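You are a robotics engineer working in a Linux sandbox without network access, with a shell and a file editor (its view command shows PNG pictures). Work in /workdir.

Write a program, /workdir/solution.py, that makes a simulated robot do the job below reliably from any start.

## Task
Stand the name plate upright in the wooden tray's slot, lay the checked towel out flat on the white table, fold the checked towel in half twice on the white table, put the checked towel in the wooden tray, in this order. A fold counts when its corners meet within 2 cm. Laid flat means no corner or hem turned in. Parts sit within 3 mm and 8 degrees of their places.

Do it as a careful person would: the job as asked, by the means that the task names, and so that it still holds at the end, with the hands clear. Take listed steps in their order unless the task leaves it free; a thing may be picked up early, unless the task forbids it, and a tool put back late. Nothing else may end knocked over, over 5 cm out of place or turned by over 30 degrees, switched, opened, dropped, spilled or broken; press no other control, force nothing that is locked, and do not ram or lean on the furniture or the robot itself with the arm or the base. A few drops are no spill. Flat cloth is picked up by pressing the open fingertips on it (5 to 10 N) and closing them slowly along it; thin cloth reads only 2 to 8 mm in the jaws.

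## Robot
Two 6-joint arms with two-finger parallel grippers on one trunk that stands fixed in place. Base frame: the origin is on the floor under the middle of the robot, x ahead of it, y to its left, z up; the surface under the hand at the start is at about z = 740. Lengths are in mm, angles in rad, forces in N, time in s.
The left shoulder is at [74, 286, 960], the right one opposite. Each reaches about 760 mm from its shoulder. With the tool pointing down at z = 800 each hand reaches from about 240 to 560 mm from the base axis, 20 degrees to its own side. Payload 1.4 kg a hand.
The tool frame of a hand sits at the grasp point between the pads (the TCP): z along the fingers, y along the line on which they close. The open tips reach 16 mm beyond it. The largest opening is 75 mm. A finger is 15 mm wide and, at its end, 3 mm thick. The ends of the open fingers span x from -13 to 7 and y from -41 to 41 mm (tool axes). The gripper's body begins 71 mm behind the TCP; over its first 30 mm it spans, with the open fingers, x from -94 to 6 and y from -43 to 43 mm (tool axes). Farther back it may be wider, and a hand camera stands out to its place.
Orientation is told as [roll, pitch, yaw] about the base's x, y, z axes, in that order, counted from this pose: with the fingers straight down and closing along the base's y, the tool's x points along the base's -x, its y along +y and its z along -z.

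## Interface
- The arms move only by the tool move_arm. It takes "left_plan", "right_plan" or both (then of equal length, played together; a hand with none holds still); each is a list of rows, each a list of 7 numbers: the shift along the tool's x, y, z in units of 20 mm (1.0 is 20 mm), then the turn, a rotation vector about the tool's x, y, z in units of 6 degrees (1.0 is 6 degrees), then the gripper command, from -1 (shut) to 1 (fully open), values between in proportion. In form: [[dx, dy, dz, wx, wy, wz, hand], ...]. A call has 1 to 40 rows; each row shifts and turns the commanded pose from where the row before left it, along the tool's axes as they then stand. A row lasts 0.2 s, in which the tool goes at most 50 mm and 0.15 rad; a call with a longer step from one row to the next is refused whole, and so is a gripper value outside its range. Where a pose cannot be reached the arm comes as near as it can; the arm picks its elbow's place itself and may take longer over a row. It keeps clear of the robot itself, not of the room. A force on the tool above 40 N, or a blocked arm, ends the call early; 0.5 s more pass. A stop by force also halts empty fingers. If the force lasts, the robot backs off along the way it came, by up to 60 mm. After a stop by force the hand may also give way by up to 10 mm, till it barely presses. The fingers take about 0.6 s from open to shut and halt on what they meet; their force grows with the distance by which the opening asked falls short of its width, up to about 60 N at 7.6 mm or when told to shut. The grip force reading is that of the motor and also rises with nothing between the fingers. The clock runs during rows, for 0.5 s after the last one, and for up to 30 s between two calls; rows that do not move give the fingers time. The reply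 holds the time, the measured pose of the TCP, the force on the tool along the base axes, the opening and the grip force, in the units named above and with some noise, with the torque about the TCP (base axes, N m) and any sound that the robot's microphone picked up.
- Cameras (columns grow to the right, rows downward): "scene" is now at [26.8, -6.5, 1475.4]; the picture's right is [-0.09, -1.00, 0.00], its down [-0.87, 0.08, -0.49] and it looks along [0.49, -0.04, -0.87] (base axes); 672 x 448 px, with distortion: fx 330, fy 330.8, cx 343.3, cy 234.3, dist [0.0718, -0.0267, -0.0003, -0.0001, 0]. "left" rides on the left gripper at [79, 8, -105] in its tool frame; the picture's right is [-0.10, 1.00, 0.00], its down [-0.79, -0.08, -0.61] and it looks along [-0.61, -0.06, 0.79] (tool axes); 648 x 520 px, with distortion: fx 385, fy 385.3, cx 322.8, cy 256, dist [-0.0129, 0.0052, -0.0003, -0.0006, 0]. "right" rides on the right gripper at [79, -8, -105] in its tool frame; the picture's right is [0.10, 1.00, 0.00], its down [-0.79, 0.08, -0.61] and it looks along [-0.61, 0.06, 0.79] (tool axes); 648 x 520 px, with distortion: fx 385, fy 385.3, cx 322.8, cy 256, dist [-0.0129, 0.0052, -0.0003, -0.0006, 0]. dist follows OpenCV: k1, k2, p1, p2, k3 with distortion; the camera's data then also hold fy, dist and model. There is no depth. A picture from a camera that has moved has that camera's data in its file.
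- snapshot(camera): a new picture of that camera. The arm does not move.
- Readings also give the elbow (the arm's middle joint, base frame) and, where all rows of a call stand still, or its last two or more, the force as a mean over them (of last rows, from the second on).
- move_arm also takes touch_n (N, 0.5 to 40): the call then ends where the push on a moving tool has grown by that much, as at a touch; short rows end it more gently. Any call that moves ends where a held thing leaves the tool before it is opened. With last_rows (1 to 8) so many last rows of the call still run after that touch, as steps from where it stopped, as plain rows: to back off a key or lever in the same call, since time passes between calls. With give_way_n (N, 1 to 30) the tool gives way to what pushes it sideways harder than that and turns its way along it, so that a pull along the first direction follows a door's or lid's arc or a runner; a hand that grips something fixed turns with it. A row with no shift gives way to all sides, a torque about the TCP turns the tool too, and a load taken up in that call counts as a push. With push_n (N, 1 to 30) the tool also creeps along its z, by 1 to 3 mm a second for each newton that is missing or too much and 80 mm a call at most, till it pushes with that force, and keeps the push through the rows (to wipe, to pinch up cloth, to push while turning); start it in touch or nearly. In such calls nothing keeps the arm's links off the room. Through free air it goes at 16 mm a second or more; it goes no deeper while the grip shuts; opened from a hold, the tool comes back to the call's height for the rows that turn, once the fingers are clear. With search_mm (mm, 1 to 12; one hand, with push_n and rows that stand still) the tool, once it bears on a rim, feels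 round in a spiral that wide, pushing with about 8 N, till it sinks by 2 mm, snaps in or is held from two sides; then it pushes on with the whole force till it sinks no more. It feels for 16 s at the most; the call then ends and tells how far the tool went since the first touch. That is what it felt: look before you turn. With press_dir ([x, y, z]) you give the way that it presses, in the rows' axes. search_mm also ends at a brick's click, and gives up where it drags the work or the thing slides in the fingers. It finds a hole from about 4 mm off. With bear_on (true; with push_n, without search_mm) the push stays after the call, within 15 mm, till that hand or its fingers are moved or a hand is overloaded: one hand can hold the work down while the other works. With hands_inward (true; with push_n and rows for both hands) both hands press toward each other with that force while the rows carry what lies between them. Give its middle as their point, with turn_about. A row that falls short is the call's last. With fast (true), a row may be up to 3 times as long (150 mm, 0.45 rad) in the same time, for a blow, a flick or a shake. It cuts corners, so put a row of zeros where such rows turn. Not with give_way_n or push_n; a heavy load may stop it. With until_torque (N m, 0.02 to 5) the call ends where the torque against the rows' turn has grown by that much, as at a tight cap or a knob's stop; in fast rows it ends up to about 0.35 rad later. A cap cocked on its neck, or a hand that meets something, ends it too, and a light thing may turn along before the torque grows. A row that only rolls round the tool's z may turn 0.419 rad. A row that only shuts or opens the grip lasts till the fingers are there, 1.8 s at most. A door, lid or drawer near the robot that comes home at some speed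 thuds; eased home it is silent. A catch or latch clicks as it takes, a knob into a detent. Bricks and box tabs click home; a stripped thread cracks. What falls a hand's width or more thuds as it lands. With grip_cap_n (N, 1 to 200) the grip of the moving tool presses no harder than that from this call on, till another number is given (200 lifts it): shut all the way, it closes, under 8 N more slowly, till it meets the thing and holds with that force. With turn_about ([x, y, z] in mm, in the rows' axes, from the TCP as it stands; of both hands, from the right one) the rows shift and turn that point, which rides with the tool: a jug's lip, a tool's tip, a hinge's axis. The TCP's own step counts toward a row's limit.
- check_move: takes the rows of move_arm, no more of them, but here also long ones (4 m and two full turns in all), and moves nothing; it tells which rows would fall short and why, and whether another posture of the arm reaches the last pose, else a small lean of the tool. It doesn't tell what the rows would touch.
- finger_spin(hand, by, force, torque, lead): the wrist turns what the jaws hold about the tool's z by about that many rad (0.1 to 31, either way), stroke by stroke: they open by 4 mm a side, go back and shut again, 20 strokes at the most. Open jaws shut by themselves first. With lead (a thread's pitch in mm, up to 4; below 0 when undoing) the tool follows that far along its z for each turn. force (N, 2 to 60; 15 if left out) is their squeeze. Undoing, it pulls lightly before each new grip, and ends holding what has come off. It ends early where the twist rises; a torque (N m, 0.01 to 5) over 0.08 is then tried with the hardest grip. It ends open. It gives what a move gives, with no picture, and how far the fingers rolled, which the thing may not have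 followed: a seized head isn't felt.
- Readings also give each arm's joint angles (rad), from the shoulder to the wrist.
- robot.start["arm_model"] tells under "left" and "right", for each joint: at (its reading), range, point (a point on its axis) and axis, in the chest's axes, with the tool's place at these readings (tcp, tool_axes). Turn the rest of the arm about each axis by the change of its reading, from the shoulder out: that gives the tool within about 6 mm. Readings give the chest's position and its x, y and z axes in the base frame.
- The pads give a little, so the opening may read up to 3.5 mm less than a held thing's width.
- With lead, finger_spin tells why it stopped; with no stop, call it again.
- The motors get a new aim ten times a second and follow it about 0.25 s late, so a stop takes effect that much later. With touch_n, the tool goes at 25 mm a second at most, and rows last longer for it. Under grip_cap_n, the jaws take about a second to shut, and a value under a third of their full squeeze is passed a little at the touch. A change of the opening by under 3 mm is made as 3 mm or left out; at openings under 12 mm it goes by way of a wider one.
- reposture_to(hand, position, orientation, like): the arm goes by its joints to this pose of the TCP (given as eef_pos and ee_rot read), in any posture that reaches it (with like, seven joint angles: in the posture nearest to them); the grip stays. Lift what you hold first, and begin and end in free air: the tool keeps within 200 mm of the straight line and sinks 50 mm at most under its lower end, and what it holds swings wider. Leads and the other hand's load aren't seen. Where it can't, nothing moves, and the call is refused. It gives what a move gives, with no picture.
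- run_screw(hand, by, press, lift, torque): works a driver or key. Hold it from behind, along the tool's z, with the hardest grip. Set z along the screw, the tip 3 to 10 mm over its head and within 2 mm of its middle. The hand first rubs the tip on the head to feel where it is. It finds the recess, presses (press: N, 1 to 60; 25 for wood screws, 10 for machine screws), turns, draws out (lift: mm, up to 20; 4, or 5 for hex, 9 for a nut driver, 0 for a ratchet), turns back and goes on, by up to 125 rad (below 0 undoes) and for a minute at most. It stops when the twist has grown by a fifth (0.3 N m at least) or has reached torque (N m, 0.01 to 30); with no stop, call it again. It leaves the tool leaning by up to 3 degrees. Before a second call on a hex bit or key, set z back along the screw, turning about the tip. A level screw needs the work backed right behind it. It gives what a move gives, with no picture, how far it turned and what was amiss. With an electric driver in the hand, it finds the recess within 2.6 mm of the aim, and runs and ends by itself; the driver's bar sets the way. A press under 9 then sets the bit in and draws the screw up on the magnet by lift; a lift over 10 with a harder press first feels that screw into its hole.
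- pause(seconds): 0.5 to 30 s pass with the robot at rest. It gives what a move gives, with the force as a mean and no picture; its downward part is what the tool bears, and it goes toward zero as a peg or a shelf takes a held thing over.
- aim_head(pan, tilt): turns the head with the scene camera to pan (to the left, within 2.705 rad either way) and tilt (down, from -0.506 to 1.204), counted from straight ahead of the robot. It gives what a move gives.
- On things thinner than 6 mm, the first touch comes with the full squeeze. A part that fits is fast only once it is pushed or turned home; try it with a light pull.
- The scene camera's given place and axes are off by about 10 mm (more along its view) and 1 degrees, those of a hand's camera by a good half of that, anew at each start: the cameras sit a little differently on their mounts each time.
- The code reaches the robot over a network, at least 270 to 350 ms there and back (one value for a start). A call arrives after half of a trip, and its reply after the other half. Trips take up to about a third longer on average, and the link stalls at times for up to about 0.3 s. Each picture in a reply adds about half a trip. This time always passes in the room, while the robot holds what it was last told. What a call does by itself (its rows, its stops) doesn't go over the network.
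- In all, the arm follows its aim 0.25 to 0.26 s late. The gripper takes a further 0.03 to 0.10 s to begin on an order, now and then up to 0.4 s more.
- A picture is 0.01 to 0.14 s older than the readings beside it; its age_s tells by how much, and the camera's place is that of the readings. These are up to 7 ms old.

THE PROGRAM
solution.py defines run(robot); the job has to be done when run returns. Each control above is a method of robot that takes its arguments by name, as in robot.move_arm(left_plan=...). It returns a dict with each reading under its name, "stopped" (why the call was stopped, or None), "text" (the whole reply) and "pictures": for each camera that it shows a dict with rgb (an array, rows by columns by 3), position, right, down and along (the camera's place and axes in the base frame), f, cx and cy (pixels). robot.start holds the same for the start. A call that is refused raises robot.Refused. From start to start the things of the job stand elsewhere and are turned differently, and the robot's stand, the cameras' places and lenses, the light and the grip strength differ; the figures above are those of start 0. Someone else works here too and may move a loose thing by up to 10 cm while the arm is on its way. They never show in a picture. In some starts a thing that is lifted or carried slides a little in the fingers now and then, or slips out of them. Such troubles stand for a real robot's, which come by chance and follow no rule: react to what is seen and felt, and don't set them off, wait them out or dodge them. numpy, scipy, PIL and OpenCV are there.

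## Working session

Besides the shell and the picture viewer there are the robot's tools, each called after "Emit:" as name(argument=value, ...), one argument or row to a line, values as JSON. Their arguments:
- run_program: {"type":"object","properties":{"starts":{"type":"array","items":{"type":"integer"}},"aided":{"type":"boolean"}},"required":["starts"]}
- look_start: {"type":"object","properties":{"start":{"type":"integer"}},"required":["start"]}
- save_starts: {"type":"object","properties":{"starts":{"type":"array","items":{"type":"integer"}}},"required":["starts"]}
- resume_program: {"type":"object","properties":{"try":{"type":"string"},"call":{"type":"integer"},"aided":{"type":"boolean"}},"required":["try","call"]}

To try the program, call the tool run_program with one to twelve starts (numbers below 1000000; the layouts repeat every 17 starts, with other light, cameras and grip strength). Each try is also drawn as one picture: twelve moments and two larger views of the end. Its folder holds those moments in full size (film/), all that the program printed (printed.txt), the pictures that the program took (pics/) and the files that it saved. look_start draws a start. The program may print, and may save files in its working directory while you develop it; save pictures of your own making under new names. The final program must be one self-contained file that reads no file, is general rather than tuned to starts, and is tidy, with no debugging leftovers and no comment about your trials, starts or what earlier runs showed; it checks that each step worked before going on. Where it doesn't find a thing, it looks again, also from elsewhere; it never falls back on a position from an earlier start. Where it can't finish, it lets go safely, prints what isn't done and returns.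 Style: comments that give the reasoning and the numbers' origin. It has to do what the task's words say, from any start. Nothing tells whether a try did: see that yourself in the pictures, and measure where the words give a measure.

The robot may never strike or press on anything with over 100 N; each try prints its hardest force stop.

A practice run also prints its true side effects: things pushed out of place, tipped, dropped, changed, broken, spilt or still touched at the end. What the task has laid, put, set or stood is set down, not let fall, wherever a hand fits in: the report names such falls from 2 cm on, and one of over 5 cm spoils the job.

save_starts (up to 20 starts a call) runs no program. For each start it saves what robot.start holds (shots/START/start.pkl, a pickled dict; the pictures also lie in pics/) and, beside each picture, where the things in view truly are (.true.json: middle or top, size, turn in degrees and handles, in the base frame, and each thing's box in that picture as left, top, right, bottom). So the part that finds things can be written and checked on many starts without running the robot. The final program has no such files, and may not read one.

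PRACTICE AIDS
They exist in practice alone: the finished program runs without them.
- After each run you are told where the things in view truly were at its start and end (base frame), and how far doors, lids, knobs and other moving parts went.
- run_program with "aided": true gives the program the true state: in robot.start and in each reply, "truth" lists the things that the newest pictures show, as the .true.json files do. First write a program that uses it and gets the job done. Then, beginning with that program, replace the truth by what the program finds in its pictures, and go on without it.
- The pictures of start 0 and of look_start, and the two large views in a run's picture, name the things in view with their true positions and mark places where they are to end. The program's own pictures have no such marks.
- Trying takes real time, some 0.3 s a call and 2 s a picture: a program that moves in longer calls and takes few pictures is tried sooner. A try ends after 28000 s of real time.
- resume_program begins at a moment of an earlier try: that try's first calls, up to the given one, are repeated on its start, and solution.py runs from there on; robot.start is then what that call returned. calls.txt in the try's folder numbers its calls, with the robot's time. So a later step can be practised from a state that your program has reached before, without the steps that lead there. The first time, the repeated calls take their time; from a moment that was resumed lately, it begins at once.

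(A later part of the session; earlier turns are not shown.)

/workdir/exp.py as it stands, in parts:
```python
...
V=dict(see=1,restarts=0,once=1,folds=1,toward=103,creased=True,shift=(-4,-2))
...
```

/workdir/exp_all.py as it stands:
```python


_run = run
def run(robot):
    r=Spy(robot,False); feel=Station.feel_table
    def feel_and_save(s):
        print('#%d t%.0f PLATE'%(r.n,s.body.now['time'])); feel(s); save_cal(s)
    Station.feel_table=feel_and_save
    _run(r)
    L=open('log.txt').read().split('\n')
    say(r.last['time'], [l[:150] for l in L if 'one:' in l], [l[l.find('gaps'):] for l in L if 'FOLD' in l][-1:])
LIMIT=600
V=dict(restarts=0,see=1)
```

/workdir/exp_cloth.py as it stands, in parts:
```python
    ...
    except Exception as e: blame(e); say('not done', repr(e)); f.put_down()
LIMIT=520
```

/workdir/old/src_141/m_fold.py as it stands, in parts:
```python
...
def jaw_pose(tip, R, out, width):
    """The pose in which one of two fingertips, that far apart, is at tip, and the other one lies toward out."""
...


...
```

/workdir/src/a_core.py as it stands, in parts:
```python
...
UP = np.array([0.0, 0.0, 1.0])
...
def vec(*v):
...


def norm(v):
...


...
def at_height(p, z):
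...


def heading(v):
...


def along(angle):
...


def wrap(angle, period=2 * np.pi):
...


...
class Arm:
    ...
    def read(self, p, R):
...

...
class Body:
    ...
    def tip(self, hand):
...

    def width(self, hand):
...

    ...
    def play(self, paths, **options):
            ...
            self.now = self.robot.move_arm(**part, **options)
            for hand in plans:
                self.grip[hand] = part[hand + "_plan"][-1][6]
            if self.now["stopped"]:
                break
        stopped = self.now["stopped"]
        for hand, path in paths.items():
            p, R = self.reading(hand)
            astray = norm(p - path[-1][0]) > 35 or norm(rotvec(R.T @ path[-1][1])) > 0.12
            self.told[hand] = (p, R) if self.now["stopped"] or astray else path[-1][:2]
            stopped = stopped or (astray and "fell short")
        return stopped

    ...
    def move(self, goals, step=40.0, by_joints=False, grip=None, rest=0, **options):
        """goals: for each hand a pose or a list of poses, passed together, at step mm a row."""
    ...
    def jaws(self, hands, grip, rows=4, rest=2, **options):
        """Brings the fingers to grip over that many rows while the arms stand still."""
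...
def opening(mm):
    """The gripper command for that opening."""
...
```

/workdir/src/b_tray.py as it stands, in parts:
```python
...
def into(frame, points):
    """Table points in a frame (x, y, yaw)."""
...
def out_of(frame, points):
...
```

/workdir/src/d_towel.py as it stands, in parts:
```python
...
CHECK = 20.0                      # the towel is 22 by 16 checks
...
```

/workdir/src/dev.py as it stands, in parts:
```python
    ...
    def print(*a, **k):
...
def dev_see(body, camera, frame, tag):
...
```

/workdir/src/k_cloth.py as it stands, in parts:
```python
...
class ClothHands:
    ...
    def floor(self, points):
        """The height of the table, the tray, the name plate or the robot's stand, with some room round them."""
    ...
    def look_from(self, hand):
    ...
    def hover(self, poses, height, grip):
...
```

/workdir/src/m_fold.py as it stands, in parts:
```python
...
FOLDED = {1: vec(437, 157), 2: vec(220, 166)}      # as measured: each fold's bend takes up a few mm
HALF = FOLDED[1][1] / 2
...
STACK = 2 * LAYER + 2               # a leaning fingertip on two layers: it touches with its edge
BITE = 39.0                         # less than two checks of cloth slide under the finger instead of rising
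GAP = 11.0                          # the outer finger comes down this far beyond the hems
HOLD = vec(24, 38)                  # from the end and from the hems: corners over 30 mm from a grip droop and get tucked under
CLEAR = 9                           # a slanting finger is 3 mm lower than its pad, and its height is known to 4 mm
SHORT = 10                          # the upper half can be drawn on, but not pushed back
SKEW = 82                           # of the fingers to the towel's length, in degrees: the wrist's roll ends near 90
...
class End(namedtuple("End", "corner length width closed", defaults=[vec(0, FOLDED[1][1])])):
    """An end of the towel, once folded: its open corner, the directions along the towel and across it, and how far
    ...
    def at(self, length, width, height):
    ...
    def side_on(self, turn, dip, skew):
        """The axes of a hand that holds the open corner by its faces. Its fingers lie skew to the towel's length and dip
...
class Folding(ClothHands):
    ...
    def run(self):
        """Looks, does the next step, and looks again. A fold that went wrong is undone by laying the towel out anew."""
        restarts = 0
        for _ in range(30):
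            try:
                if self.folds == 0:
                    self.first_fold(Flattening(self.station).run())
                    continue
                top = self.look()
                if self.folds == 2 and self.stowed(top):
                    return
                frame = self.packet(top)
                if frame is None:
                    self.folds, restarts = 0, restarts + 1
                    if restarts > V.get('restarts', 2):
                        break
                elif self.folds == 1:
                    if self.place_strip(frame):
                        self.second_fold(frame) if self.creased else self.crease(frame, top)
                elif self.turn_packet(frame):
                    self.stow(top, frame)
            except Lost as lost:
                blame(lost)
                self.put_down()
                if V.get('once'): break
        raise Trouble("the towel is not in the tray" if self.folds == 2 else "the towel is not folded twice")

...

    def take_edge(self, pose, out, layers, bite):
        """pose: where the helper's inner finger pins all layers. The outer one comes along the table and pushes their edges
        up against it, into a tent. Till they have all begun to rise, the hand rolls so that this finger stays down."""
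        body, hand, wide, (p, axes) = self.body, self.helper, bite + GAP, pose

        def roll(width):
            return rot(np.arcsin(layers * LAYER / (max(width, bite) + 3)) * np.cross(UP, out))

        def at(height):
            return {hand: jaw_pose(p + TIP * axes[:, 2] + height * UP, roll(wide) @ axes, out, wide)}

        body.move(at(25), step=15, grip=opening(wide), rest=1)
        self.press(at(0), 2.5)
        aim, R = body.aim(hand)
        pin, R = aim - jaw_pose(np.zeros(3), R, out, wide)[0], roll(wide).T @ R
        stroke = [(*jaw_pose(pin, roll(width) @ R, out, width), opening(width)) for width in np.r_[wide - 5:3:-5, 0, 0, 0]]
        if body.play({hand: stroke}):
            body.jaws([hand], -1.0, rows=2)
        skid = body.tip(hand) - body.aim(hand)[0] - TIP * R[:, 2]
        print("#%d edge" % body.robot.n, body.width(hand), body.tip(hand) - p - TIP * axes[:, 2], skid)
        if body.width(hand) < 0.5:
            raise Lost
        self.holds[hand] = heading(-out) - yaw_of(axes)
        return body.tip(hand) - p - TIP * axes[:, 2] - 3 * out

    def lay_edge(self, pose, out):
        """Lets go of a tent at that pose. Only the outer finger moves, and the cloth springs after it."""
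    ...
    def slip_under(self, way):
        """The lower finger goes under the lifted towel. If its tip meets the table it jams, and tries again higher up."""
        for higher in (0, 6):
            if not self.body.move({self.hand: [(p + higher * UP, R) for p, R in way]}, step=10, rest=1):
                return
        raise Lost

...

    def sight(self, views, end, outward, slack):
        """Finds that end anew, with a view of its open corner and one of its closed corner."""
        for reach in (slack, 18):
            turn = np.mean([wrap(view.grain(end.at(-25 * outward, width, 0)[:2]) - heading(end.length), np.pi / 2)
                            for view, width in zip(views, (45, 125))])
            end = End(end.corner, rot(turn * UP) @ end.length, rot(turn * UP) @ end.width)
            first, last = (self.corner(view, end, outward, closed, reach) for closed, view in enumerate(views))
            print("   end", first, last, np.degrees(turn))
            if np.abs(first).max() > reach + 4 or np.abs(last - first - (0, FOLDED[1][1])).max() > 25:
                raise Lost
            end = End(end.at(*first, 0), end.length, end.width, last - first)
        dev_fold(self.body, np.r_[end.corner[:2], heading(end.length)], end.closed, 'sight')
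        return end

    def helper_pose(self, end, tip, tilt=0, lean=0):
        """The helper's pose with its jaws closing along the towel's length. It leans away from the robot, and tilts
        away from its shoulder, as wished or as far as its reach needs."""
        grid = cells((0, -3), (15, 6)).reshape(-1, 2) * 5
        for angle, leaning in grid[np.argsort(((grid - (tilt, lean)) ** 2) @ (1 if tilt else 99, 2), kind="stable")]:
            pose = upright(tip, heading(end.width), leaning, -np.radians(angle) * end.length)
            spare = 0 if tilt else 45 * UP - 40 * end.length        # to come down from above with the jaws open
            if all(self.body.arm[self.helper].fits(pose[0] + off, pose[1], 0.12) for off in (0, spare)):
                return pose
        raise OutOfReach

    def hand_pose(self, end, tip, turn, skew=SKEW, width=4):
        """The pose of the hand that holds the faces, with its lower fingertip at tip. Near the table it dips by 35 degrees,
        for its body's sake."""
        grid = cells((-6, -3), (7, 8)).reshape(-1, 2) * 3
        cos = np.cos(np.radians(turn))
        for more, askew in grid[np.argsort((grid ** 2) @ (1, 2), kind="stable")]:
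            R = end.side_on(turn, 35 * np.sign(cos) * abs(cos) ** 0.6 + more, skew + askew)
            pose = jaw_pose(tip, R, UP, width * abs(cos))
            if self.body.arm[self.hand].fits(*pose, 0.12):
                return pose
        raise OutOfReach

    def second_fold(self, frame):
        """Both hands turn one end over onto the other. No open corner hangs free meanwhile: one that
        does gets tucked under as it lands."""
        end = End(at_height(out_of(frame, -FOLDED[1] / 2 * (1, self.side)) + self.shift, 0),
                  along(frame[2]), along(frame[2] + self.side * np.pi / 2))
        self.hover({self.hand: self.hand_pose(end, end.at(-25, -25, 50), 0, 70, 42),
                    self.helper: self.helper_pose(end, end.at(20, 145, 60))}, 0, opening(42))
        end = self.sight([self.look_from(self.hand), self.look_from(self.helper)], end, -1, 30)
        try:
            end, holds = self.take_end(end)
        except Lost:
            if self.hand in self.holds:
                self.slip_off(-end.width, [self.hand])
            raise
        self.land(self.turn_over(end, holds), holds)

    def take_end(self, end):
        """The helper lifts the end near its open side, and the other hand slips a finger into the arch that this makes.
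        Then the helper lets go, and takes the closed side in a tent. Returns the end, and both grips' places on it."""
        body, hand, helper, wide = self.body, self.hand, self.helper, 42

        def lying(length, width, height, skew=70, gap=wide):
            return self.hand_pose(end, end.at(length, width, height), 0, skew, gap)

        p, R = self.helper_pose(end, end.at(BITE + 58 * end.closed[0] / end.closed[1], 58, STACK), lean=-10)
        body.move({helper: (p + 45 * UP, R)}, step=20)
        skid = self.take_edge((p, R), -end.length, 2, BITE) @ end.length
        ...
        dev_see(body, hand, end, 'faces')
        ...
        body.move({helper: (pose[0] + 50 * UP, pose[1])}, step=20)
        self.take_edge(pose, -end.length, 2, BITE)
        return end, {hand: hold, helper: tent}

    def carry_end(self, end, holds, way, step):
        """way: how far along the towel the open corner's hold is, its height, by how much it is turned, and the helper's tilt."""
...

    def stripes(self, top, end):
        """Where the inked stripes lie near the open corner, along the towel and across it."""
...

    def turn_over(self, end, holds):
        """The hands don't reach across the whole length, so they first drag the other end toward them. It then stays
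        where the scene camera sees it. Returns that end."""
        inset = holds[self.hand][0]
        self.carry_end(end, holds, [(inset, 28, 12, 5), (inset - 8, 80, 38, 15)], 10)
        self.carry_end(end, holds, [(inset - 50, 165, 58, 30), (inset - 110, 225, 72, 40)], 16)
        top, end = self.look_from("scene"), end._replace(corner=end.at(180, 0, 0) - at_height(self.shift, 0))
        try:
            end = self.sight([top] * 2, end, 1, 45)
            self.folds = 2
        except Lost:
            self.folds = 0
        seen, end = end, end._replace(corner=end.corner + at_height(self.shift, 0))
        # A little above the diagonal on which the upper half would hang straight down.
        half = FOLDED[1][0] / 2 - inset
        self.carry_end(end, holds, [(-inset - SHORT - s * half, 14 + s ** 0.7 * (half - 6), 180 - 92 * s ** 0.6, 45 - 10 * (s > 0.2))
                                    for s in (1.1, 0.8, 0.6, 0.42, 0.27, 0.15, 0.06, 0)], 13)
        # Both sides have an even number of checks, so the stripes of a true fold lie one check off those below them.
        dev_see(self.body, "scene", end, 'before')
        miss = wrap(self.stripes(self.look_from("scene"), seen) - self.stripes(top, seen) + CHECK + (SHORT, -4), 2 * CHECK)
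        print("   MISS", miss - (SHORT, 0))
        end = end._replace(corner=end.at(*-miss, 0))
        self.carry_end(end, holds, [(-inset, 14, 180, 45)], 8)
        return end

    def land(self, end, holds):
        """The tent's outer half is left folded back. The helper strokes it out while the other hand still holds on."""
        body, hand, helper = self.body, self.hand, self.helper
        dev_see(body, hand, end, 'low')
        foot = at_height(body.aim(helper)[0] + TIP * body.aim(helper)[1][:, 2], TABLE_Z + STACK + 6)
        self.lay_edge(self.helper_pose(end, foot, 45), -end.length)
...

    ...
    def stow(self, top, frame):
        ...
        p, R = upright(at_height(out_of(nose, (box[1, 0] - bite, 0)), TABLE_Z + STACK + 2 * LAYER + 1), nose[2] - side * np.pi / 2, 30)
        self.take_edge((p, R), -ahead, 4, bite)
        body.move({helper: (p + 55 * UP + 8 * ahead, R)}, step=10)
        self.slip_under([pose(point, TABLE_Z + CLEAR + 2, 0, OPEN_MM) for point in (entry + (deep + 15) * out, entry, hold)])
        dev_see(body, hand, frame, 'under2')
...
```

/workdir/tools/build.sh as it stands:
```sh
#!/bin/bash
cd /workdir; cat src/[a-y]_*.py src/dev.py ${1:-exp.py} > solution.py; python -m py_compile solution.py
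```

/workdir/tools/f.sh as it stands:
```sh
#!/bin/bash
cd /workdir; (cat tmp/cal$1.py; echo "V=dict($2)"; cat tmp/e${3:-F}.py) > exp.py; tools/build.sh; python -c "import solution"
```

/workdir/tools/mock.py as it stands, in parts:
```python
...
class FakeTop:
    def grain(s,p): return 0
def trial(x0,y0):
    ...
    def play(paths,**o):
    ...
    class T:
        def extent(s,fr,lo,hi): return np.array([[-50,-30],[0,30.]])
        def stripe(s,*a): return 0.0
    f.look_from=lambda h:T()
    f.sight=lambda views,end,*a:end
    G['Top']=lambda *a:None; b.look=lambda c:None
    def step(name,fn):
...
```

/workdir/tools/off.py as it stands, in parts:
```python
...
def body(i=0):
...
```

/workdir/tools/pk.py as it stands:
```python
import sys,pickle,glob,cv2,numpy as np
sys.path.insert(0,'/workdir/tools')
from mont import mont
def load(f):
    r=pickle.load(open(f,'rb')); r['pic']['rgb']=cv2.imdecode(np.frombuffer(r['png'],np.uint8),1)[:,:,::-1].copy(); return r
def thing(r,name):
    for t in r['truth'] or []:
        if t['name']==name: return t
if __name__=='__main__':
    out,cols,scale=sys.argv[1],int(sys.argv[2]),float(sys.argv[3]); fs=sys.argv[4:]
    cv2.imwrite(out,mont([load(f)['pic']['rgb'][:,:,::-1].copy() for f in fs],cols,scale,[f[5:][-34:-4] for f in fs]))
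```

```bash
cd /workdir && python - <<'E'
s=open('src/m_fold.py').read()
def rep(a,b,n=1):
    global s
    assert s.count(a)>=1,a
    s=s.replace(a,b)
# preload
rep("def take_edge(self, pose, out, layers, bite):","def take_edge(self, pose, out, layers, bite, give):")
rep("""Till they have all begun to rise, the hand rolls so that this finger stays down.\"\"\"""",
"""Till they have all begun to rise, the hand rolls so that this finger stays down.
        The outer finger's friction bends the arm by give, which is made up for. Returns how far the pin skidded.\"\"\"""")
rep("""        stroke = [(*jaw_pose(pin, roll(width) @ R, out, width), opening(width)) for width in np.r_[wide - 5:3:-5, 0, 0, 0]]
""","""        stroke = [(*jaw_pose(pin - give * out, roll(width) @ R, out, width), opening(width)) for width in np.r_[wide:3:-5, 0, 0, 0]]
""")
rep("self.take_edge((p, R), -ahead, 4, bite)","self.take_edge((p, R), -ahead, 4, bite, 4)")
rep("self.take_edge(pose, -end.length, 2, BITE)","self.take_edge(pose, -end.length, 2, BITE, V.get('give', 14))")
# sight
old=s[s.index("    def sight(self"):s.index("    def helper_pose(")]
rep(old,'''    def sight(self, end):
        """Each hand looks at its own corner of the end."""
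        self.hover({self.hand: self.hand_pose(end, end.at(-25, -25, 50), 0, 70, 42),
                    self.helper: self.helper_pose(end, end.at(20, 145, 60))}, 0, opening(42))
        first, last = (self.corner(self.look_from(hand), end, -1, closed, 30) for closed, hand in enumerate((self.hand, self.helper)))
        print("   end", first, last)
        if np.abs(first).max() > 34 or np.abs(last - first - (0, FOLDED[1][1])).max() > 25:
            raise Lost
        return End(end.at(*first, 0), end.length, end.width, last - first)

    def red_check(self, top, end):
        """The frame of a red check near the far end's open corner, with x along the towel."""
        reds = top.reds()
        places = (reds - end.corner[:2]) @ vec(end.length, end.width)[:, :2].T
        sheets = top.sheets(reds[(np.abs(places - (-60, HALF)) < 130).all(1)])
        if not sheets or len(sheets[0].members) < 5:
            raise Lost
        frames = sheets[0].frames(sheets[0].on_cloth)
        frame = frames[np.linalg.norm(frames[:, :2] - end.at(-70, 60, 0)[:2], axis=1).argmin()]
        return np.r_[frame[:2], heading(end.length) + wrap(frame[2] - heading(end.length), np.pi / 2)]

''')
rep("def hand_pose(self, end, tip, turn, skew=SKEW, width=4):","def hand_pose(self, end, tip, turn, skew=SKEW, width=4, dip=35):")
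rep("R = end.side_on(turn, 35 * np.sign","R = end.side_on(turn, dip * np.sign")
rep("""Near the table it dips by 35 degrees,
        for its body's sake.""","""Near the table it dips,
        for its body's sake.""")
old=s[s.index("        self.hover({self.hand: self.hand_pose(end, end.at(-25, -25, 50), 0, 70, 42),\n                    self.helper: self.helper_pose(end, end.at(20, 145, 60))}, 0, opening(42))\n        end = self.sight("):s.index("        try:\n            end, holds = self.take_end(end)")]
rep(old,"")
rep("end, holds = self.take_end(end)","end, holds = self.take_end(self.sight(end))")
old=s[s.index("        body, hand, helper, wide = self.body, self.hand, self.helper, 42"):s.index("    def carry_end(")]
rep(old,'''        body, hand, helper, wide = self.body, self.hand, self.helper, V.get('wide', 60)

        def lying(length, width, height, gap=wide, skew=70):
            """The flatter the finger, the less it pushes the hems; the wider the jaws, the flatter it can lie."""
            return self.hand_pose(end, end.at(length, width, height), 0, skew, gap, 35 - 9 * gap / wide)

        p, R = self.helper_pose(end, end.at(BITE + 58 * end.closed[0] / end.closed[1], V.get('at', 58), STACK), lean=-10)
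        body.move({helper: (p + 45 * UP, R)}, step=20)
        skid = self.take_edge((p, R), -end.length, 2, BITE, V.get('give', 14)) @ end.length
        p, end = p + skid * end.length, end._replace(corner=end.at(skid, 0, 0))
        body.move({hand: lying(-15, -30, 28)}, grip=opening(wide))
        body.move({helper: (p + V.get('lift', 62) * UP + 14 * end.length, R)}, step=10)
        self.slip_under([lying(V.get('enter', 64), width, 5) for width in (-27, V.get('depth', 32))])      # where the arch is highest
        dev_see(body, hand, end, 'under')
        self.lay_edge((p + 36 * UP + 4 * end.length, R), -end.length)
        body.move({helper: self.helper_pose(end, end.at(20, 145, 60))}, step=20, grip=opening(42))
        dev_see(body, hand, end, 'lying')
        body.move({hand: lying(*HOLD, 5, wide, SKEW)}, step=8)
        dev_see(body, hand, end, 'slid')
        if body.play({hand: [(*lying(*HOLD, 6, width + 3, SKEW), opening(width)) for width in np.r_[wide - 8:0:-8, 0, 0, 0]]}):
            body.jaws([hand], -1.0, rows=3)
        self.holds[hand] = 0.0
        dev_see(body, hand, end, 'faces')
        if body.width(hand) < 0.5:
            raise Lost
        hold = vec(end.length, end.width) @ (body.tip(hand) - end.corner) + (3, -5)        # the arch has drawn the hems in
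        tent = self.corner(self.look_from(helper), end, -1, True, 24) + (BITE, -32)
        print("   hold", hold, tent)
        pose = self.helper_pose(end, end.at(*tent, STACK))
        body.move({helper: (pose[0] + 50 * UP, pose[1])}, step=20)
        self.take_edge(pose, -end.length, 2, BITE, V.get('give', 14))
        return end, {hand: hold, helper: tent}

''')
old=s[s.index("    def stripes("):s.index("    def land(")]
rep(old,'''    def turn_over(self, end, holds):
        """The hands don't reach across the whole length, so they first drag the other end toward them. It then stays
        where the scene camera sees it, and the checks of both halves tell how to bring the corners together. Returns that end."""
        inset, shift = holds[self.hand][0], at_height(self.shift, 0)
        self.carry_end(end, holds, [(inset, 28, 12, 5), (inset - 8, 80, 38, 15)], 10)
        self.carry_end(end, holds, [(inset - 50, 165, 58, 30), (inset - 110, 225, 72, 40)], 16)
        top, end = self.look_from("scene"), end._replace(corner=end.at(190, 0, 0) - shift)
        check = self.red_check(top, end)
        end = End(end.corner, along(check[2]), along(check[2] + self.side * np.pi / 2))
        seen = into(check, end.at(*self.corner(top, end, 1, False, 50), 0))
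        offset = (np.floor(seen / CHECK) + 0.5) * CHECK
        corner = out_of(check, offset)
        end = end._replace(corner=at_height(corner, 0) + shift)
        print("   lower", seen, offset)
        # A little above the diagonal on which the upper half would hang straight down.
        half = FOLDED[1][0] / 2 - inset
        self.carry_end(end, holds, [(-inset - SHORT - s * half, 14 + s ** 0.7 * (half - 6), 180 - 92 * s ** 0.6, 45 - 10 * (s > 0.2))
                                    for s in (1.1, 0.8, 0.6, 0.42, 0.27, 0.15, 0.06, 0)], 13)
        self.folds = 2
        dev_see(self.body, "scene", end, 'before')
        # Both sides have an even number of checks, so the upper pattern lies one check off the lower one. Being
        # higher, it shows 5 mm farther from the camera.
        check = self.red_check(self.look_from("scene"), end)
        miss = wrap(offset + CHECK - into(check, corner + (5, 0) - SHORT * end.length[:2]), 2 * CHECK)
        print("   MISS", miss - (SHORT, 0), np.degrees(check[2]))
        end = end._replace(corner=end.at(-miss[0], -self.side * miss[1], 0))
        self.carry_end(end, holds, [(-inset, 14, 180, 45)], 8)
        return end

''')
rep("""                if self.folds == 0:
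""","""                if self.folds == 0:
                    if V.get('once') and self.creased: break
""")
rep("HOLD = vec(24, 38) ","HOLD = vec(24, 34) ")
rep("CLEAR = 9                           # a slanting finger is 3 mm lower than its pad, and its height is known to 4 mm\n","")
rep("TABLE_Z + CLEAR + 2","TABLE_Z + 10")
rep("for higher in (0, 6):","for higher in (0, 5):")
open('src/m_fold.py','w').write(s)
s=open('src/a_core.py').read()
rep("path[-1][0]) > 35 or","path[-1][0]) > 50 or")
open('src/a_core.py','w').write(s)
s=open('src/d_towel.py').read()
rep(s[s.index("    def grain("):s.index("    def stripe(")],"")
open('src/d_towel.py','w').write(s)
s=open('tools/mock.py').read()
rep("    f.sight=lambda views,end,*a:end\n","    f.corner=lambda v,e,o,c,r:vec(0,157.*c)\n    f.red_check=lambda t,e:np.r_[e.at(-50,50,0)[:2],heading(e.length)]\n")
open('tools/mock.py','w').write(s)
E
grep -n 'grain' src/*.py; python tools/mock.py | cut -c1-400; tools/f.sh 57_5 "see=1,restarts=0,once=1,stop='turn_packet',folds=1,toward=103,creased=True,shift=(-4,-2)"
```

```text
src/l_flat.py:138:                plain = Spot(point + shift, inward + wrap(close.grain(point + shift) - inward, np.pi / 2), inward)
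185 -308 [402.   58.5   0. ] {('stow:2348', 'right'): (0.82, 5.0, 275.0)}
285 -308 [435.   58.5   0. ] {('stow:2348', 'right'): (0.28, 5.0, 370.0)}
135 -308 [402.   58.5   0. ] {('stow:2348', 'right'): (0.81, 5.0, 226.0)}
185 -158 [402.   58.5   0. ] {('stow:2348', 'right'): (0.93, 5.0, 263.0)}
285 -158 [435.   58.5   0. ] {('stow:2348', 'right'): (0.87, 5.0, 354.0)}
235 -358 [402.   58.5   0. ] {('stow:2348', 'right'): (0.39, 5.0, 325.0)}
135 -158 [402.   58.5   0. ] {('stow:2348', 'right'): (0.86, 5.0, 219.0)}
```

```bash
cd /workdir && python - <<'E'
s=open('src/d_towel.py').read()
o=open('old/src_141/d_towel.py').read()
g=o[o.index("    def grain("):o.index("    def stripe(")]
s=s.replace("    def stripe(",g+"    def stripe(")
open('src/d_towel.py','w').write(s)
E
grep -n 'def grain' src/*.py; tools/f.sh 57_5 "see=1,restarts=0,once=1,stop='turn_packet',folds=1,toward=103,creased=True,shift=(-4,-2)"
```

```text
src/d_towel.py:113:    def grain(self, point):
```

Emit:
resume_program(
  try="142_start5",
  call=172,
  aided=true,
)

```text
start 5: the program ran to its end; ended at 486 s after 50 calls; force stops 0; side effects: none; picture: runs/146_start5/film.png
truly, at the start (base frame, mm): name plate middle [238.0, -357.0, 768.0], turned -58.0 degrees; checked towel middle [447.0, 238.0, 759.0], its own corners [[408.0, 245.0, 741.0], [339.0, 164.0, 770.0], [445.0, 144.0, 741.0], [608.0, 287.0, 741.0]], 30% lying open; white table top [480.0, -55.0, 740.0], turned -90.0 degrees; linen tray top [470.0, -420.0, 746.0], turned -90.0 degrees; wooden tray middle [461.0, -420.0, 755.0], turned -90.0 degrees
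truly, at the end (base frame, mm): name plate middle [238.0, -357.0, 768.0], turned -58.0 degrees; checked towel middle [430.0, 71.0, 744.0], its own corners [[338.0, 158.0, 747.0], [332.0, 150.0, 742.0], [341.0, 166.0, 744.0], [343.0, 161.0, 741.0]], 27% lying open; white table top [480.0, -55.0, 740.0], turned -90.0 degrees; linen tray top [470.0, -420.0, 746.0], turned -90.0 degrees; wooden tray middle [461.0, -420.0, 755.0], turned -90.0 degrees
not done Trouble('halt')
{'see': 1, 'restarts': 0, 'once': 1, 'stop': 'turn_packet', 'folds': 1, 'toward': 103, 'creased': True, 'shift': (-4, -2)} #2 t393 FOLD [428. 212.] 103.0 [435. 165.] packet1 true -221,80,0 -218,86,1 216,86,3 210,83,0 z [0, 3, 1, 13] 13 gaps [7, 7, 431, 434, 437, 429]
  end [1.9 3.8] [ -4.4 165.9]
  miss [ 0.4 -1.8 -0. ]
#10 edge 6.2 [ 4.1 -2.5 -1. ] [ 7. -15.3 18.9]
#14 t418 FOLD [399. -18.] 103.0 [ 74. -41. 62. 605.] under true 44,-6,52 56,-3,61 431,6,3 426,5,0 z [1, 3, 52, 62] 76 gaps [15, 6, 386, 380, 391, 375]
#19 t426 FOLD [399. -18.] 103.0 [ 74. -42. 421. 605.] lying true 32,3,29 16,-5,26 431,6,3 426,5,0 z [1, 3, 26, 8] 43 gaps [18, 6, 394, 416, 399, 410]
#21 t428 FOLD [399. -18.] 103.0 [ 30. -45. 421. 605.] slid true -2,2,17 -1,2,19 431,6,3 426,5,0 z [1, 3, 19, 7] 19 gaps [2, 6, 428, 434, 434, 428]
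#23 t432 FOLD [399. -18.] 103.0 [ 26. -36. 421. 23.] faces true 0,-1,28 2,0,32 431,6,3 426,5,0 z [1, 3, 32, 10] 32 gaps [5, 6, 427, 430, 432, 424]
  hold [29.4 30.5] [ 29.1 125.8]
  miss [-1.2 -4.8 0. ]
  miss [-3.3 -1.2 0. ]
#30 edge 2.0 [ 3.9 -0.9 1.1] [ 12.6 -22.9 23.7]
  w [2.0, 2.3] False
  w [2.0, 2.3] False
  lower [51. 68.] [50. 70.]
  w [2.0, 2.3] False
#35 t459 FOLD [343. 163.] 101.0 [-37. -34. 20. 23.] before true -10,-6,33 -18,1,35 4,-3,3 0,-4,0 z [1, 3, 3, 8] 39 gaps [11, 6, 34, 40, 33, 39]
  MISS [-3.1 0.6] 95.48816269246919
  w [2.0, 2.3] False
#38 t462 FOLD [345. 156.] 101.0 [-27. -34. 20. 23.] low true 0,-6,33 -8,1,35 11,-2,3 6,-3,0 z [1, 3, 1, 11] 38 gaps [11, 6, 33, 37, 32, 38]
#43 t469 FOLD [345. 156.] 101.0 [-27. -34.  0. 23.] flap true 0,-6,33 -8,1,35 11,-2,3 6,-3,0 z [1, 3, 1, 8] 35 gaps [11, 6, 33, 37, 32, 38]
#45 t475 FOLD [345. 156.] 101.0 [-26. -34.  0. 23.] stroked true 0,-5,33 -7,2,35 11,-2,3 6,-4,0 z [1, 3, 3, 7] 35 gaps [11, 6, 33, 37, 32, 38]
#48 t480 FOLD [345. 156.] 101.0 [-60. 11.  0. 152.] off true 2,6,6 -3,13,1 10,1,3 4,0,0 z [0, 3, 2, 7] 15 gaps [11, 6, 8, 18, 9, 15]
#50 t485 FOLD [ 470. -422.] -0.0 [0. 0.] stowed? true -134,579,6 -140,571,1 -131,587,3 -129,582,0 z [0, 3, 2, 7] 15 gaps [11, 6, 8, 18, 9, 15]
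#50 t485 FOLD [438. 70.] 101.0 [212. 172.] packet2 true 105,81,6 98,89,1 112,77,3 107,76,0 z [0, 3, 2, 7] 15 gaps [11, 6, 8, 18, 9, 15]
Trouble run:2005 halt:2503 halt
```

```bash
cd /workdir; R=runs/146_start5; python tools/pk.py tmp/a.png 3 0.8 $R/s014_right.pkl $R/s019_right.pkl $R/s021_right.pkl $R/s023_right.pkl $R/s024_left.pkl $R/s038_right.pkl $R/s043_left.pkl $R/s045_left.pkl $R/s048_right.pkl
```

```text
(no output)
```

View /workdir/tmp/a.png

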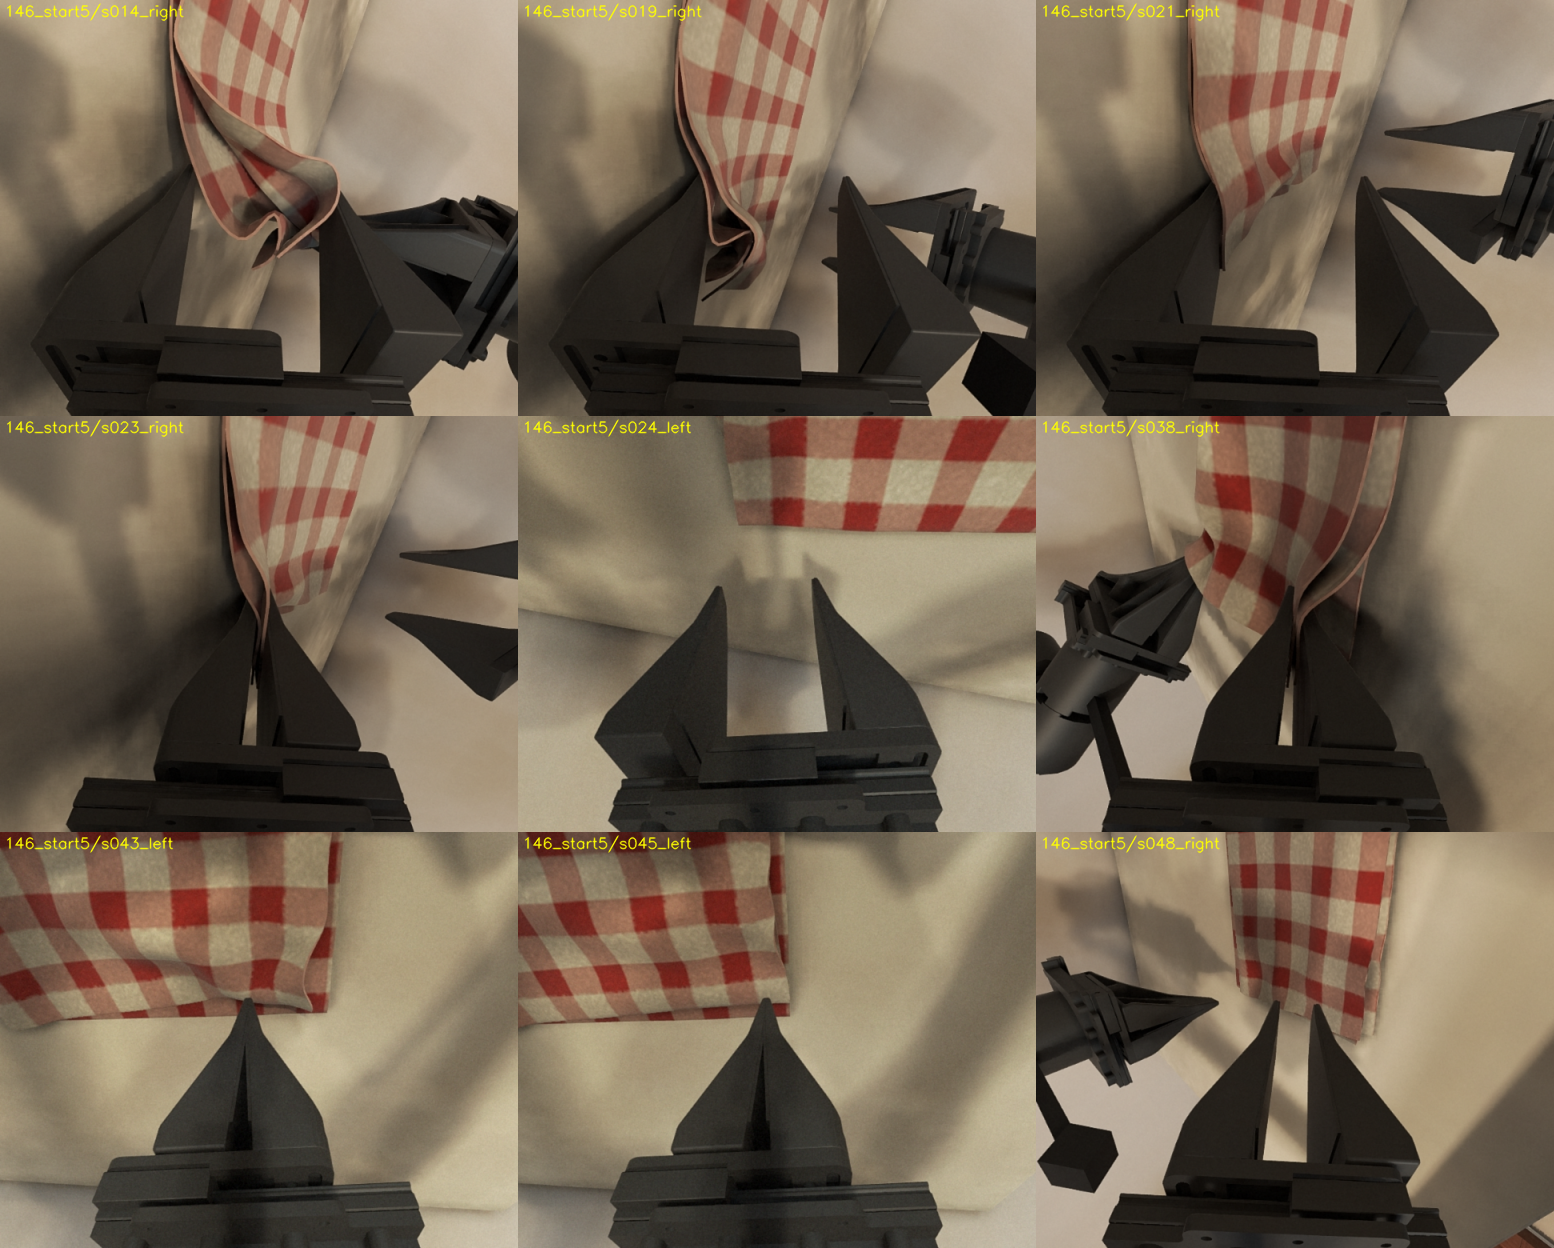

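```bash
cd /workdir && python - <<'E'
s=open('src/m_fold.py').read()
def rep(a,b,n=1):
    global s
    assert s.count(a)>=1,a
    s=s.replace(a,b)
old=s[s.index("        # Both sides have an even number of checks, so the upper pattern"):s.index("        end = end._replace(corner=end.at(-miss[0]")]
rep(old,'''        # Both sides have an even number of checks, so the upper pattern lies one check off the lower one.
        try:
            check = self.red_check(self.look_from("scene"), end)
            miss = wrap(offset + CHECK - into(check, corner + (RAISED * end.width + (7 - SHORT) * end.length)[:2]), 2 * CHECK)
        except Lost:
            miss = vec(0, 0)
        print("   MISS", miss, np.degrees(check[2]))
''')
rep("SHORT = 10 ","RAISED = 9                          # the upper half shows this much farther from the scene camera, being higher\nSHORT = 10 ")
rep("""                if V.get('once'): break
        raise""","""                V['lost'] = V.get('lost', 0) + 1
                if V['lost'] >= V.get('once', 99): break
        raise""")
rep("""            try:
                if self.folds == 0:
""","""            if self.body.now['time'] > V.get('end', 1e9): break
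            try:
                if self.folds == 0:
""")
open('src/m_fold.py','w').write(s)
s=open('exp_all.py').read()
rep("V=dict(restarts=0,see=1)","V=dict(restarts=0,see=1,once=2,end=800)")
rep("LIMIT=600","LIMIT=520")
open('exp_all.py','w').write(s)
E
python tools/mock.py | cut -c1-200 | head -3; tools/build.sh exp_all.py; python -c "import solution"; cp -r src old/src_147
```

```text
185 -308 [402.   58.5   0. ] {('stow:2359', 'right'): (0.82, 5.0, 275.0)}
285 -308 [435.   58.5   0. ] {('stow:2359', 'right'): (0.28, 5.0, 370.0)}
135 -308 [402.   58.5   0. ] {('stow:2359', 'right'): (0.81, 5.0, 226.0)}
```

Emit:
run_program(
  starts=[1,3,6,7,8,9,11,12,13,14,15,16],
  aided=true,
)

```text
start 1: the program ran to its end; ended at 634 s after 295 calls; force stops 0; side effects: none; picture: runs/147_start1/film.png
truly, at the start (base frame, mm): name plate middle [319.0, -364.0, 768.0], turned -89.0 degrees; checked towel middle [547.0, 238.0, 759.0], its own corners [[508.0, 245.0, 741.0], [439.0, 164.0, 770.0], [545.0, 144.0, 741.0], [708.0, 287.0, 741.0]], 30% lying open; white table top [580.0, -55.0, 740.0], turned -90.0 degrees; linen tray top [570.0, -420.0, 746.0], turned -90.0 degrees; wooden tray middle [561.0, -420.0, 755.0], turned -90.0 degrees
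truly, at the end (base frame, mm): name plate middle [417.0, -421.0, 774.0], turned -90.0 degrees; checked towel middle [565.0, -424.0, 750.0], its own corners [[666.0, -355.0, 754.0], [672.0, -357.0, 749.0], [679.0, -365.0, 750.0], [676.0, -364.0, 747.0]], 26% lying open; white table top [580.0, -55.0, 740.0], turned -90.0 degrees; linen tray top [570.0, -420.0, 746.0], turned -90.0 degrees; wooden tray middle [561.0, -420.0, 755.0], turned -90.0 degrees
633.8 ['Done: the name plate stands in the slot, and the towel lies in the tray, folded twice.'] ['gaps [8, 4, 15, 10, 16, 8]']

start 3: the program ran to its end; ended at 639 s after 299 calls; force stops 1, the hardest at 40 N; side effects: none; picture: runs/147_start3/film.png
truly, at the start (base frame, mm): name plate middle [210.0, -361.0, 768.0], turned -75.0 degrees; checked towel middle [397.0, 238.0, 759.0], its own corners [[358.0, 245.0, 741.0], [289.0, 164.0, 770.0], [395.0, 144.0, 741.0], [558.0, 287.0, 741.0]], 30% lying open; white table top [430.0, -55.0, 740.0], turned -90.0 degrees; linen tray top [420.0, -420.0, 746.0], turned -90.0 degrees; wooden tray middle [411.0, -420.0, 755.0], turned -90.0 degrees
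truly, at the end (base frame, mm): name plate middle [266.0, -421.0, 774.0], turned -90.0 degrees; checked towel middle [414.0, -345.0, 753.0], its own corners [[522.0, -363.0, 758.0], [523.0, -362.0, 756.0], [381.0, -154.0, 744.0], [381.0, -159.0, 741.0]], 39% lying open; white table top [430.0, -55.0, 740.0], turned -90.0 degrees; linen tray top [420.0, -420.0, 746.0], turned -90.0 degrees; wooden tray middle [411.0, -420.0, 755.0], turned -90.0 degrees
638.7 ["Not done: lay the towel out flat, fold it once, fold it again, put it in the tray (Trouble('the towel is not folded twice'))."] ['gaps [2, 5, 248, 252, 252, 248]']

start 6: the program ran to its end; ended at 720 s after 324 calls; force stops 0; side effects: none; picture: runs/147_start6/film.png
truly, at the start (base frame, mm): name plate middle [207.0, -370.0, 768.0], turned -91.0 degrees; checked towel middle [447.0, 288.0, 759.0], its own corners [[408.0, 295.0, 741.0], [339.0, 214.0, 770.0], [445.0, 194.0, 741.0], [608.0, 337.0, 741.0]], 30% lying open; white table top [480.0, -5.0, 740.0], turned -90.0 degrees; linen tray top [470.0, -370.0, 746.0], turned -90.0 degrees; wooden tray middle [461.0, -370.0, 755.0], turned -90.0 degrees
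truly, at the end (base frame, mm): name plate middle [316.0, -369.0, 774.0], turned -90.0 degrees; checked towel middle [462.0, -373.0, 750.0], its own corners [[575.0, -307.0, 750.0], [568.0, -308.0, 760.0], [571.0, -315.0, 747.0], [573.0, -315.0, 749.0]], 26% lying open; white table top [480.0, -5.0, 740.0], turned -90.0 degrees; linen tray top [470.0, -370.0, 746.0], turned -90.0 degrees; wooden tray middle [461.0, -370.0, 755.0], turned -90.0 degrees
solution.py:1645: RuntimeWarning: invalid value encountered in arccos
  print("   topple", [(body.tip(h), np.degrees(np.arccos(-R[2, 2])).round()) for h, (p, R) in poses.items()])
719.2 ['Done: the name plate stands in the slot, and the towel lies in the tray, folded twice.'] ['gaps [12, 2, 8, 15, 9, 13]']

start 7: the program ran to its end; ended at 561 s after 241 calls; force stops 0; side effects: none; picture: runs/147_start7/film.png
truly, at the start (base frame, mm): name plate middle [358.0, -180.0, 768.0], turned -115.0 degrees; checked towel middle [547.0, 388.0, 759.0], its own corners [[508.0, 395.0, 741.0], [439.0, 314.0, 770.0], [545.0, 294.0, 741.0], [708.0, 437.0, 741.0]], 30% lying open; white table top [580.0, 95.0, 740.0], turned -90.0 degrees; linen tray top [570.0, -270.0, 746.0], turned -90.0 degrees; wooden tray middle [561.0, -270.0, 755.0], turned -90.0 degrees
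truly, at the end (base frame, mm): name plate middle [416.0, -270.0, 774.0], turned -90.0 degrees; checked towel middle [558.0, 95.0, 749.0], its own corners [[520.0, -63.0, 741.0], [537.0, -43.0, 753.0], [585.0, 324.0, 747.0], [417.0, 212.0, 741.0]], 49% lying open; white table top [580.0, 95.0, 740.0], turned -90.0 degrees; linen tray top [570.0, -270.0, 746.0], turned -90.0 degrees
560.3 ["Not done: lay the towel out flat, fold it once, fold it again, put it in the tray (Trouble('time'))."] []

start 8: the program ran to its end; ended at 523 s after 244 calls; force stops 0; side effects: none; picture: runs/147_start8/film.png
truly, at the start (base frame, mm): name plate middle [329.0, -442.0, 768.0], turned -107.0 degrees; checked towel middle [497.0, 188.0, 759.0], its own corners [[458.0, 195.0, 741.0], [389.0, 114.0, 770.0], [495.0, 94.0, 741.0], [658.0, 237.0, 741.0]], 30% lying open; white table top [530.0, -105.0, 740.0], turned -90.0 degrees; linen tray top [520.0, -470.0, 746.0], turned -90.0 degrees; wooden tray middle [511.0, -470.0, 755.0], turned -90.0 degrees
truly, at the end (base frame, mm): name plate middle [366.0, -469.0, 774.0], turned -90.0 degrees; checked towel middle [418.0, 66.0, 744.0], its own corners [[311.0, 131.0, 744.0], [306.0, 137.0, 741.0], [333.0, 162.0, 744.0], [337.0, 158.0, 741.0]], 29% lying open; white table top [530.0, -105.0, 740.0], turned -90.0 degrees; linen tray top [520.0, -470.0, 746.0], turned -90.0 degrees; wooden tray middle [511.0, -470.0, 755.0], turned -90.0 degrees
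521.8 ["Not done: lay the towel out flat, fold it once, fold it again, put it in the tray (Trouble('the towel is not folded twice'))."] ['gaps [8, 6, 37, 36, 38, 37]']

start 9: the program ran to its end; ended at 633 s after 295 calls; force stops 0; side effects: none; picture: runs/147_start9/film.png
truly, at the start (base frame, mm): name plate middle [276.0, -302.0, 768.0], turned -74.0 degrees; checked towel middle [497.0, 288.0, 759.0], its own corners [[458.0, 295.0, 741.0], [389.0, 214.0, 770.0], [495.0, 194.0, 741.0], [658.0, 337.0, 741.0]], 30% lying open; white table top [530.0, -5.0, 740.0], turned -90.0 degrees; linen tray top [520.0, -370.0, 746.0], turned -90.0 degrees; wooden tray middle [511.0, -370.0, 755.0], turned -90.0 degrees
truly, at the end (base frame, mm): name plate middle [366.0, -370.0, 774.0], turned -90.0 degrees; checked towel middle [507.0, -299.0, 753.0], its own corners [[609.0, -293.0, 749.0], [615.0, -293.0, 747.0], [456.0, -117.0, 744.0], [457.0, -118.0, 741.0]], 39% lying open; white table top [530.0, -5.0, 740.0], turned -90.0 degrees; linen tray top [520.0, -370.0, 746.0], turned -90.0 degrees; wooden tray middle [511.0, -370.0, 755.0], turned -90.0 degrees
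632.8 ["Not done: lay the towel out flat, fold it once, fold it again, put it in the tray (Trouble('the towel is not folded twice'))."] ['gaps [6, 3, 231, 237, 233, 235]']

start 11: the program ran to its end; ended at 545 s after 261 calls; force stops 0; side effects: none; picture: runs/147_start11/film.png
truly, at the start (base frame, mm): name plate middle [181.0, -220.0, 768.0], turned -94.0 degrees; checked towel middle [397.0, 388.0, 759.0], its own corners [[358.0, 395.0, 741.0], [289.0, 314.0, 770.0], [395.0, 294.0, 741.0], [558.0, 437.0, 741.0]], 30% lying open; white table top [430.0, 95.0, 740.0], turned -90.0 degrees; linen tray top [420.0, -270.0, 746.0], turned -90.0 degrees; wooden tray middle [411.0, -270.0, 755.0], turned -90.0 degrees
truly, at the end (base frame, mm): name plate middle [266.0, -270.0, 774.0], turned -90.0 degrees; checked towel middle [424.0, 108.0, 742.0], its own corners [[580.0, -109.0, 742.0], [309.0, -81.0, 749.0], [264.0, 326.0, 742.0], [577.0, 327.0, 742.0]], 95% lying open; white table top [430.0, 95.0, 740.0], turned -90.0 degrees; linen tray top [420.0, -270.0, 746.0], turned -90.0 degrees; wooden tray middle [411.0, -270.0, 755.0], turned -90.0 degrees
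544.1 ["Not done: lay the towel out flat, fold it once, fold it again, put it in the tray (Trouble('time'))."] []

start 12: the program ran to its end; ended at 625 s after 286 calls; force stops 0; side effects: none; picture: runs/147_start12/film.png
truly, at the start (base frame, mm): name plate middle [221.0, -362.0, 768.0], turned -64.0 degrees; checked towel middle [447.0, 288.0, 759.0], its own corners [[408.0, 295.0, 741.0], [339.0, 214.0, 770.0], [445.0, 194.0, 741.0], [608.0, 337.0, 741.0]], 30% lying open; white table top [480.0, -5.0, 740.0], turned -90.0 degrees; linen tray top [470.0, -370.0, 746.0], turned -90.0 degrees; wooden tray middle [461.0, -370.0, 755.0], turned -90.0 degrees
truly, at the end (base frame, mm): name plate middle [316.0, -370.0, 774.0], turned -90.0 degrees; checked towel middle [462.0, -375.0, 750.0], its own corners [[561.0, -301.0, 754.0], [564.0, -300.0, 750.0], [569.0, -303.0, 750.0], [568.0, -302.0, 747.0]], 26% lying open; white table top [480.0, -5.0, 740.0], turned -90.0 degrees; linen tray top [470.0, -370.0, 746.0], turned -90.0 degrees; wooden tray middle [461.0, -370.0, 755.0], turned -90.0 degrees
solution.py:1645: RuntimeWarning: invalid value encountered in arccos
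  print("   topple", [(body.tip(h), np.degrees(np.arccos(-R[2, 2])).round()) for h, (p, R) in poses.items()])
624.1 ['Done: the name plate stands in the slot, and the towel lies in the tray, folded twice.'] ['gaps [5, 3, 9, 5, 9, 5]']

start 13: the program ran to its end; ended at 529 s after 230 calls; force stops 0; side effects: none; picture: runs/147_start13/film.png
truly, at the start (base frame, mm): name plate middle [269.0, -336.0, 768.0], turned -80.0 degrees; checked towel middle [447.0, 388.0, 759.0], its own corners [[408.0, 395.0, 741.0], [339.0, 314.0, 770.0], [445.0, 294.0, 741.0], [608.0, 437.0, 741.0]], 30% lying open; white table top [480.0, 95.0, 740.0], turned -90.0 degrees; linen tray top [470.0, -270.0, 746.0], turned -90.0 degrees; wooden tray middle [461.0, -270.0, 755.0], turned -90.0 degrees
truly, at the end (base frame, mm): name plate middle [315.0, -269.0, 774.0], turned -90.0 degrees; checked towel middle [480.0, 125.0, 744.0], its own corners [[570.0, -89.0, 749.0], [338.0, -93.0, 741.0], [338.0, 337.0, 741.0], [562.0, 330.0, 743.0]], 79% lying open; white table top [480.0, 95.0, 740.0], turned -90.0 degrees; linen tray top [470.0, -270.0, 746.0], turned -90.0 degrees; wooden tray middle [461.0, -270.0, 755.0], turned -90.0 degrees
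528.5 ["Not done: lay the towel out flat, fold it once, fold it again, put it in the tray (Trouble('time'))."] []

start 14: the program ran to its end; ended at 624 s after 291 calls; force stops 0; side effects: none; picture: runs/147_start14/film.png
truly, at the start (base frame, mm): name plate middle [335.0, -290.0, 768.0], turned -83.0 degrees; checked towel middle [547.0, 338.0, 759.0], its own corners [[508.0, 345.0, 741.0], [439.0, 264.0, 770.0], [545.0, 244.0, 741.0], [708.0, 387.0, 741.0]], 30% lying open; white table top [580.0, 45.0, 740.0], turned -90.0 degrees; linen tray top [570.0, -320.0, 746.0], turned -90.0 degrees; wooden tray middle [561.0, -320.0, 755.0], turned -90.0 degrees
truly, at the end (base frame, mm): name plate middle [416.0, -320.0, 774.0], turned -90.0 degrees; checked towel middle [563.0, -324.0, 750.0], its own corners [[658.0, -249.0, 754.0], [663.0, -246.0, 751.0], [661.0, -238.0, 750.0], [658.0, -238.0, 747.0]], 26% lying open; white table top [580.0, 45.0, 740.0], turned -90.0 degrees; linen tray top [570.0, -320.0, 746.0], turned -90.0 degrees; wooden tray middle [561.0, -320.0, 755.0], turned -90.0 degrees
623.2 ['Done: the name plate stands in the slot, and the towel lies in the tray, folded twice.'] ['gaps [6, 4, 13, 8, 12, 10]']

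start 15: the program ran to its end; ended at 649 s after 296 calls; force stops 0; side effects: none; picture: runs/147_start15/film.png
truly, at the start (base frame, mm): name plate middle [215.0, -257.0, 768.0], turned -102.0 degrees; checked towel middle [447.0, 338.0, 759.0], its own corners [[408.0, 345.0, 741.0], [339.0, 264.0, 770.0], [445.0, 244.0, 741.0], [608.0, 387.0, 741.0]], 30% lying open; white table top [480.0, 45.0, 740.0], turned -90.0 degrees; linen tray top [470.0, -320.0, 746.0], turned -90.0 degrees; wooden tray middle [461.0, -320.0, 755.0], turned -90.0 degrees
truly, at the end (base frame, mm): name plate middle [316.0, -321.0, 774.0], turned -90.0 degrees; checked towel middle [467.0, -326.0, 750.0], its own corners [[568.0, -258.0, 752.0], [569.0, -254.0, 751.0], [574.0, -251.0, 749.0], [572.0, -250.0, 747.0]], 26% lying open; white table top [480.0, 45.0, 740.0], turned -90.0 degrees; linen tray top [470.0, -320.0, 746.0], turned -90.0 degrees; wooden tray middle [461.0, -320.0, 755.0], turned -90.0 degrees
648.6 ['Done: the name plate stands in the slot, and the towel lies in the tray, folded twice.'] ['gaps [4, 3, 10, 6, 9, 6]']

start 16: the program ran to its end; ended at 460 s after 220 calls; force stops 2, the hardest at 40 N; side effects: none; picture: runs/147_start16/film.png
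truly, at the start (base frame, mm): name plate middle [251.0, -455.0, 768.0], turned -66.0 degrees; checked towel middle [447.0, 238.0, 759.0], its own corners [[408.0, 245.0, 741.0], [339.0, 164.0, 770.0], [445.0, 144.0, 741.0], [608.0, 287.0, 741.0]], 30% lying open; white table top [480.0, -55.0, 740.0], turned -90.0 degrees; linen tray top [470.0, -420.0, 746.0], turned -90.0 degrees; wooden tray middle [461.0, -420.0, 755.0], turned -90.0 degrees
truly, at the end (base frame, mm): name plate middle [316.0, -420.0, 774.0], turned -90.0 degrees; checked towel middle [467.0, 109.0, 754.0], its own corners [[429.0, 75.0, 763.0], [431.0, 95.0, 774.0], [338.0, 228.0, 744.0], [341.0, 223.0, 741.0]], 28% lying open; white table top [480.0, -55.0, 740.0], turned -90.0 degrees; linen tray top [470.0, -420.0, 746.0], turned -90.0 degrees; wooden tray middle [461.0, -420.0, 755.0], turned -90.0 degrees
459.6 ["Not done: fold it again, put it in the tray (Trouble('the towel is not folded twice'))."] ['gaps [8, 7, 431, 432, 437, 426]']
```

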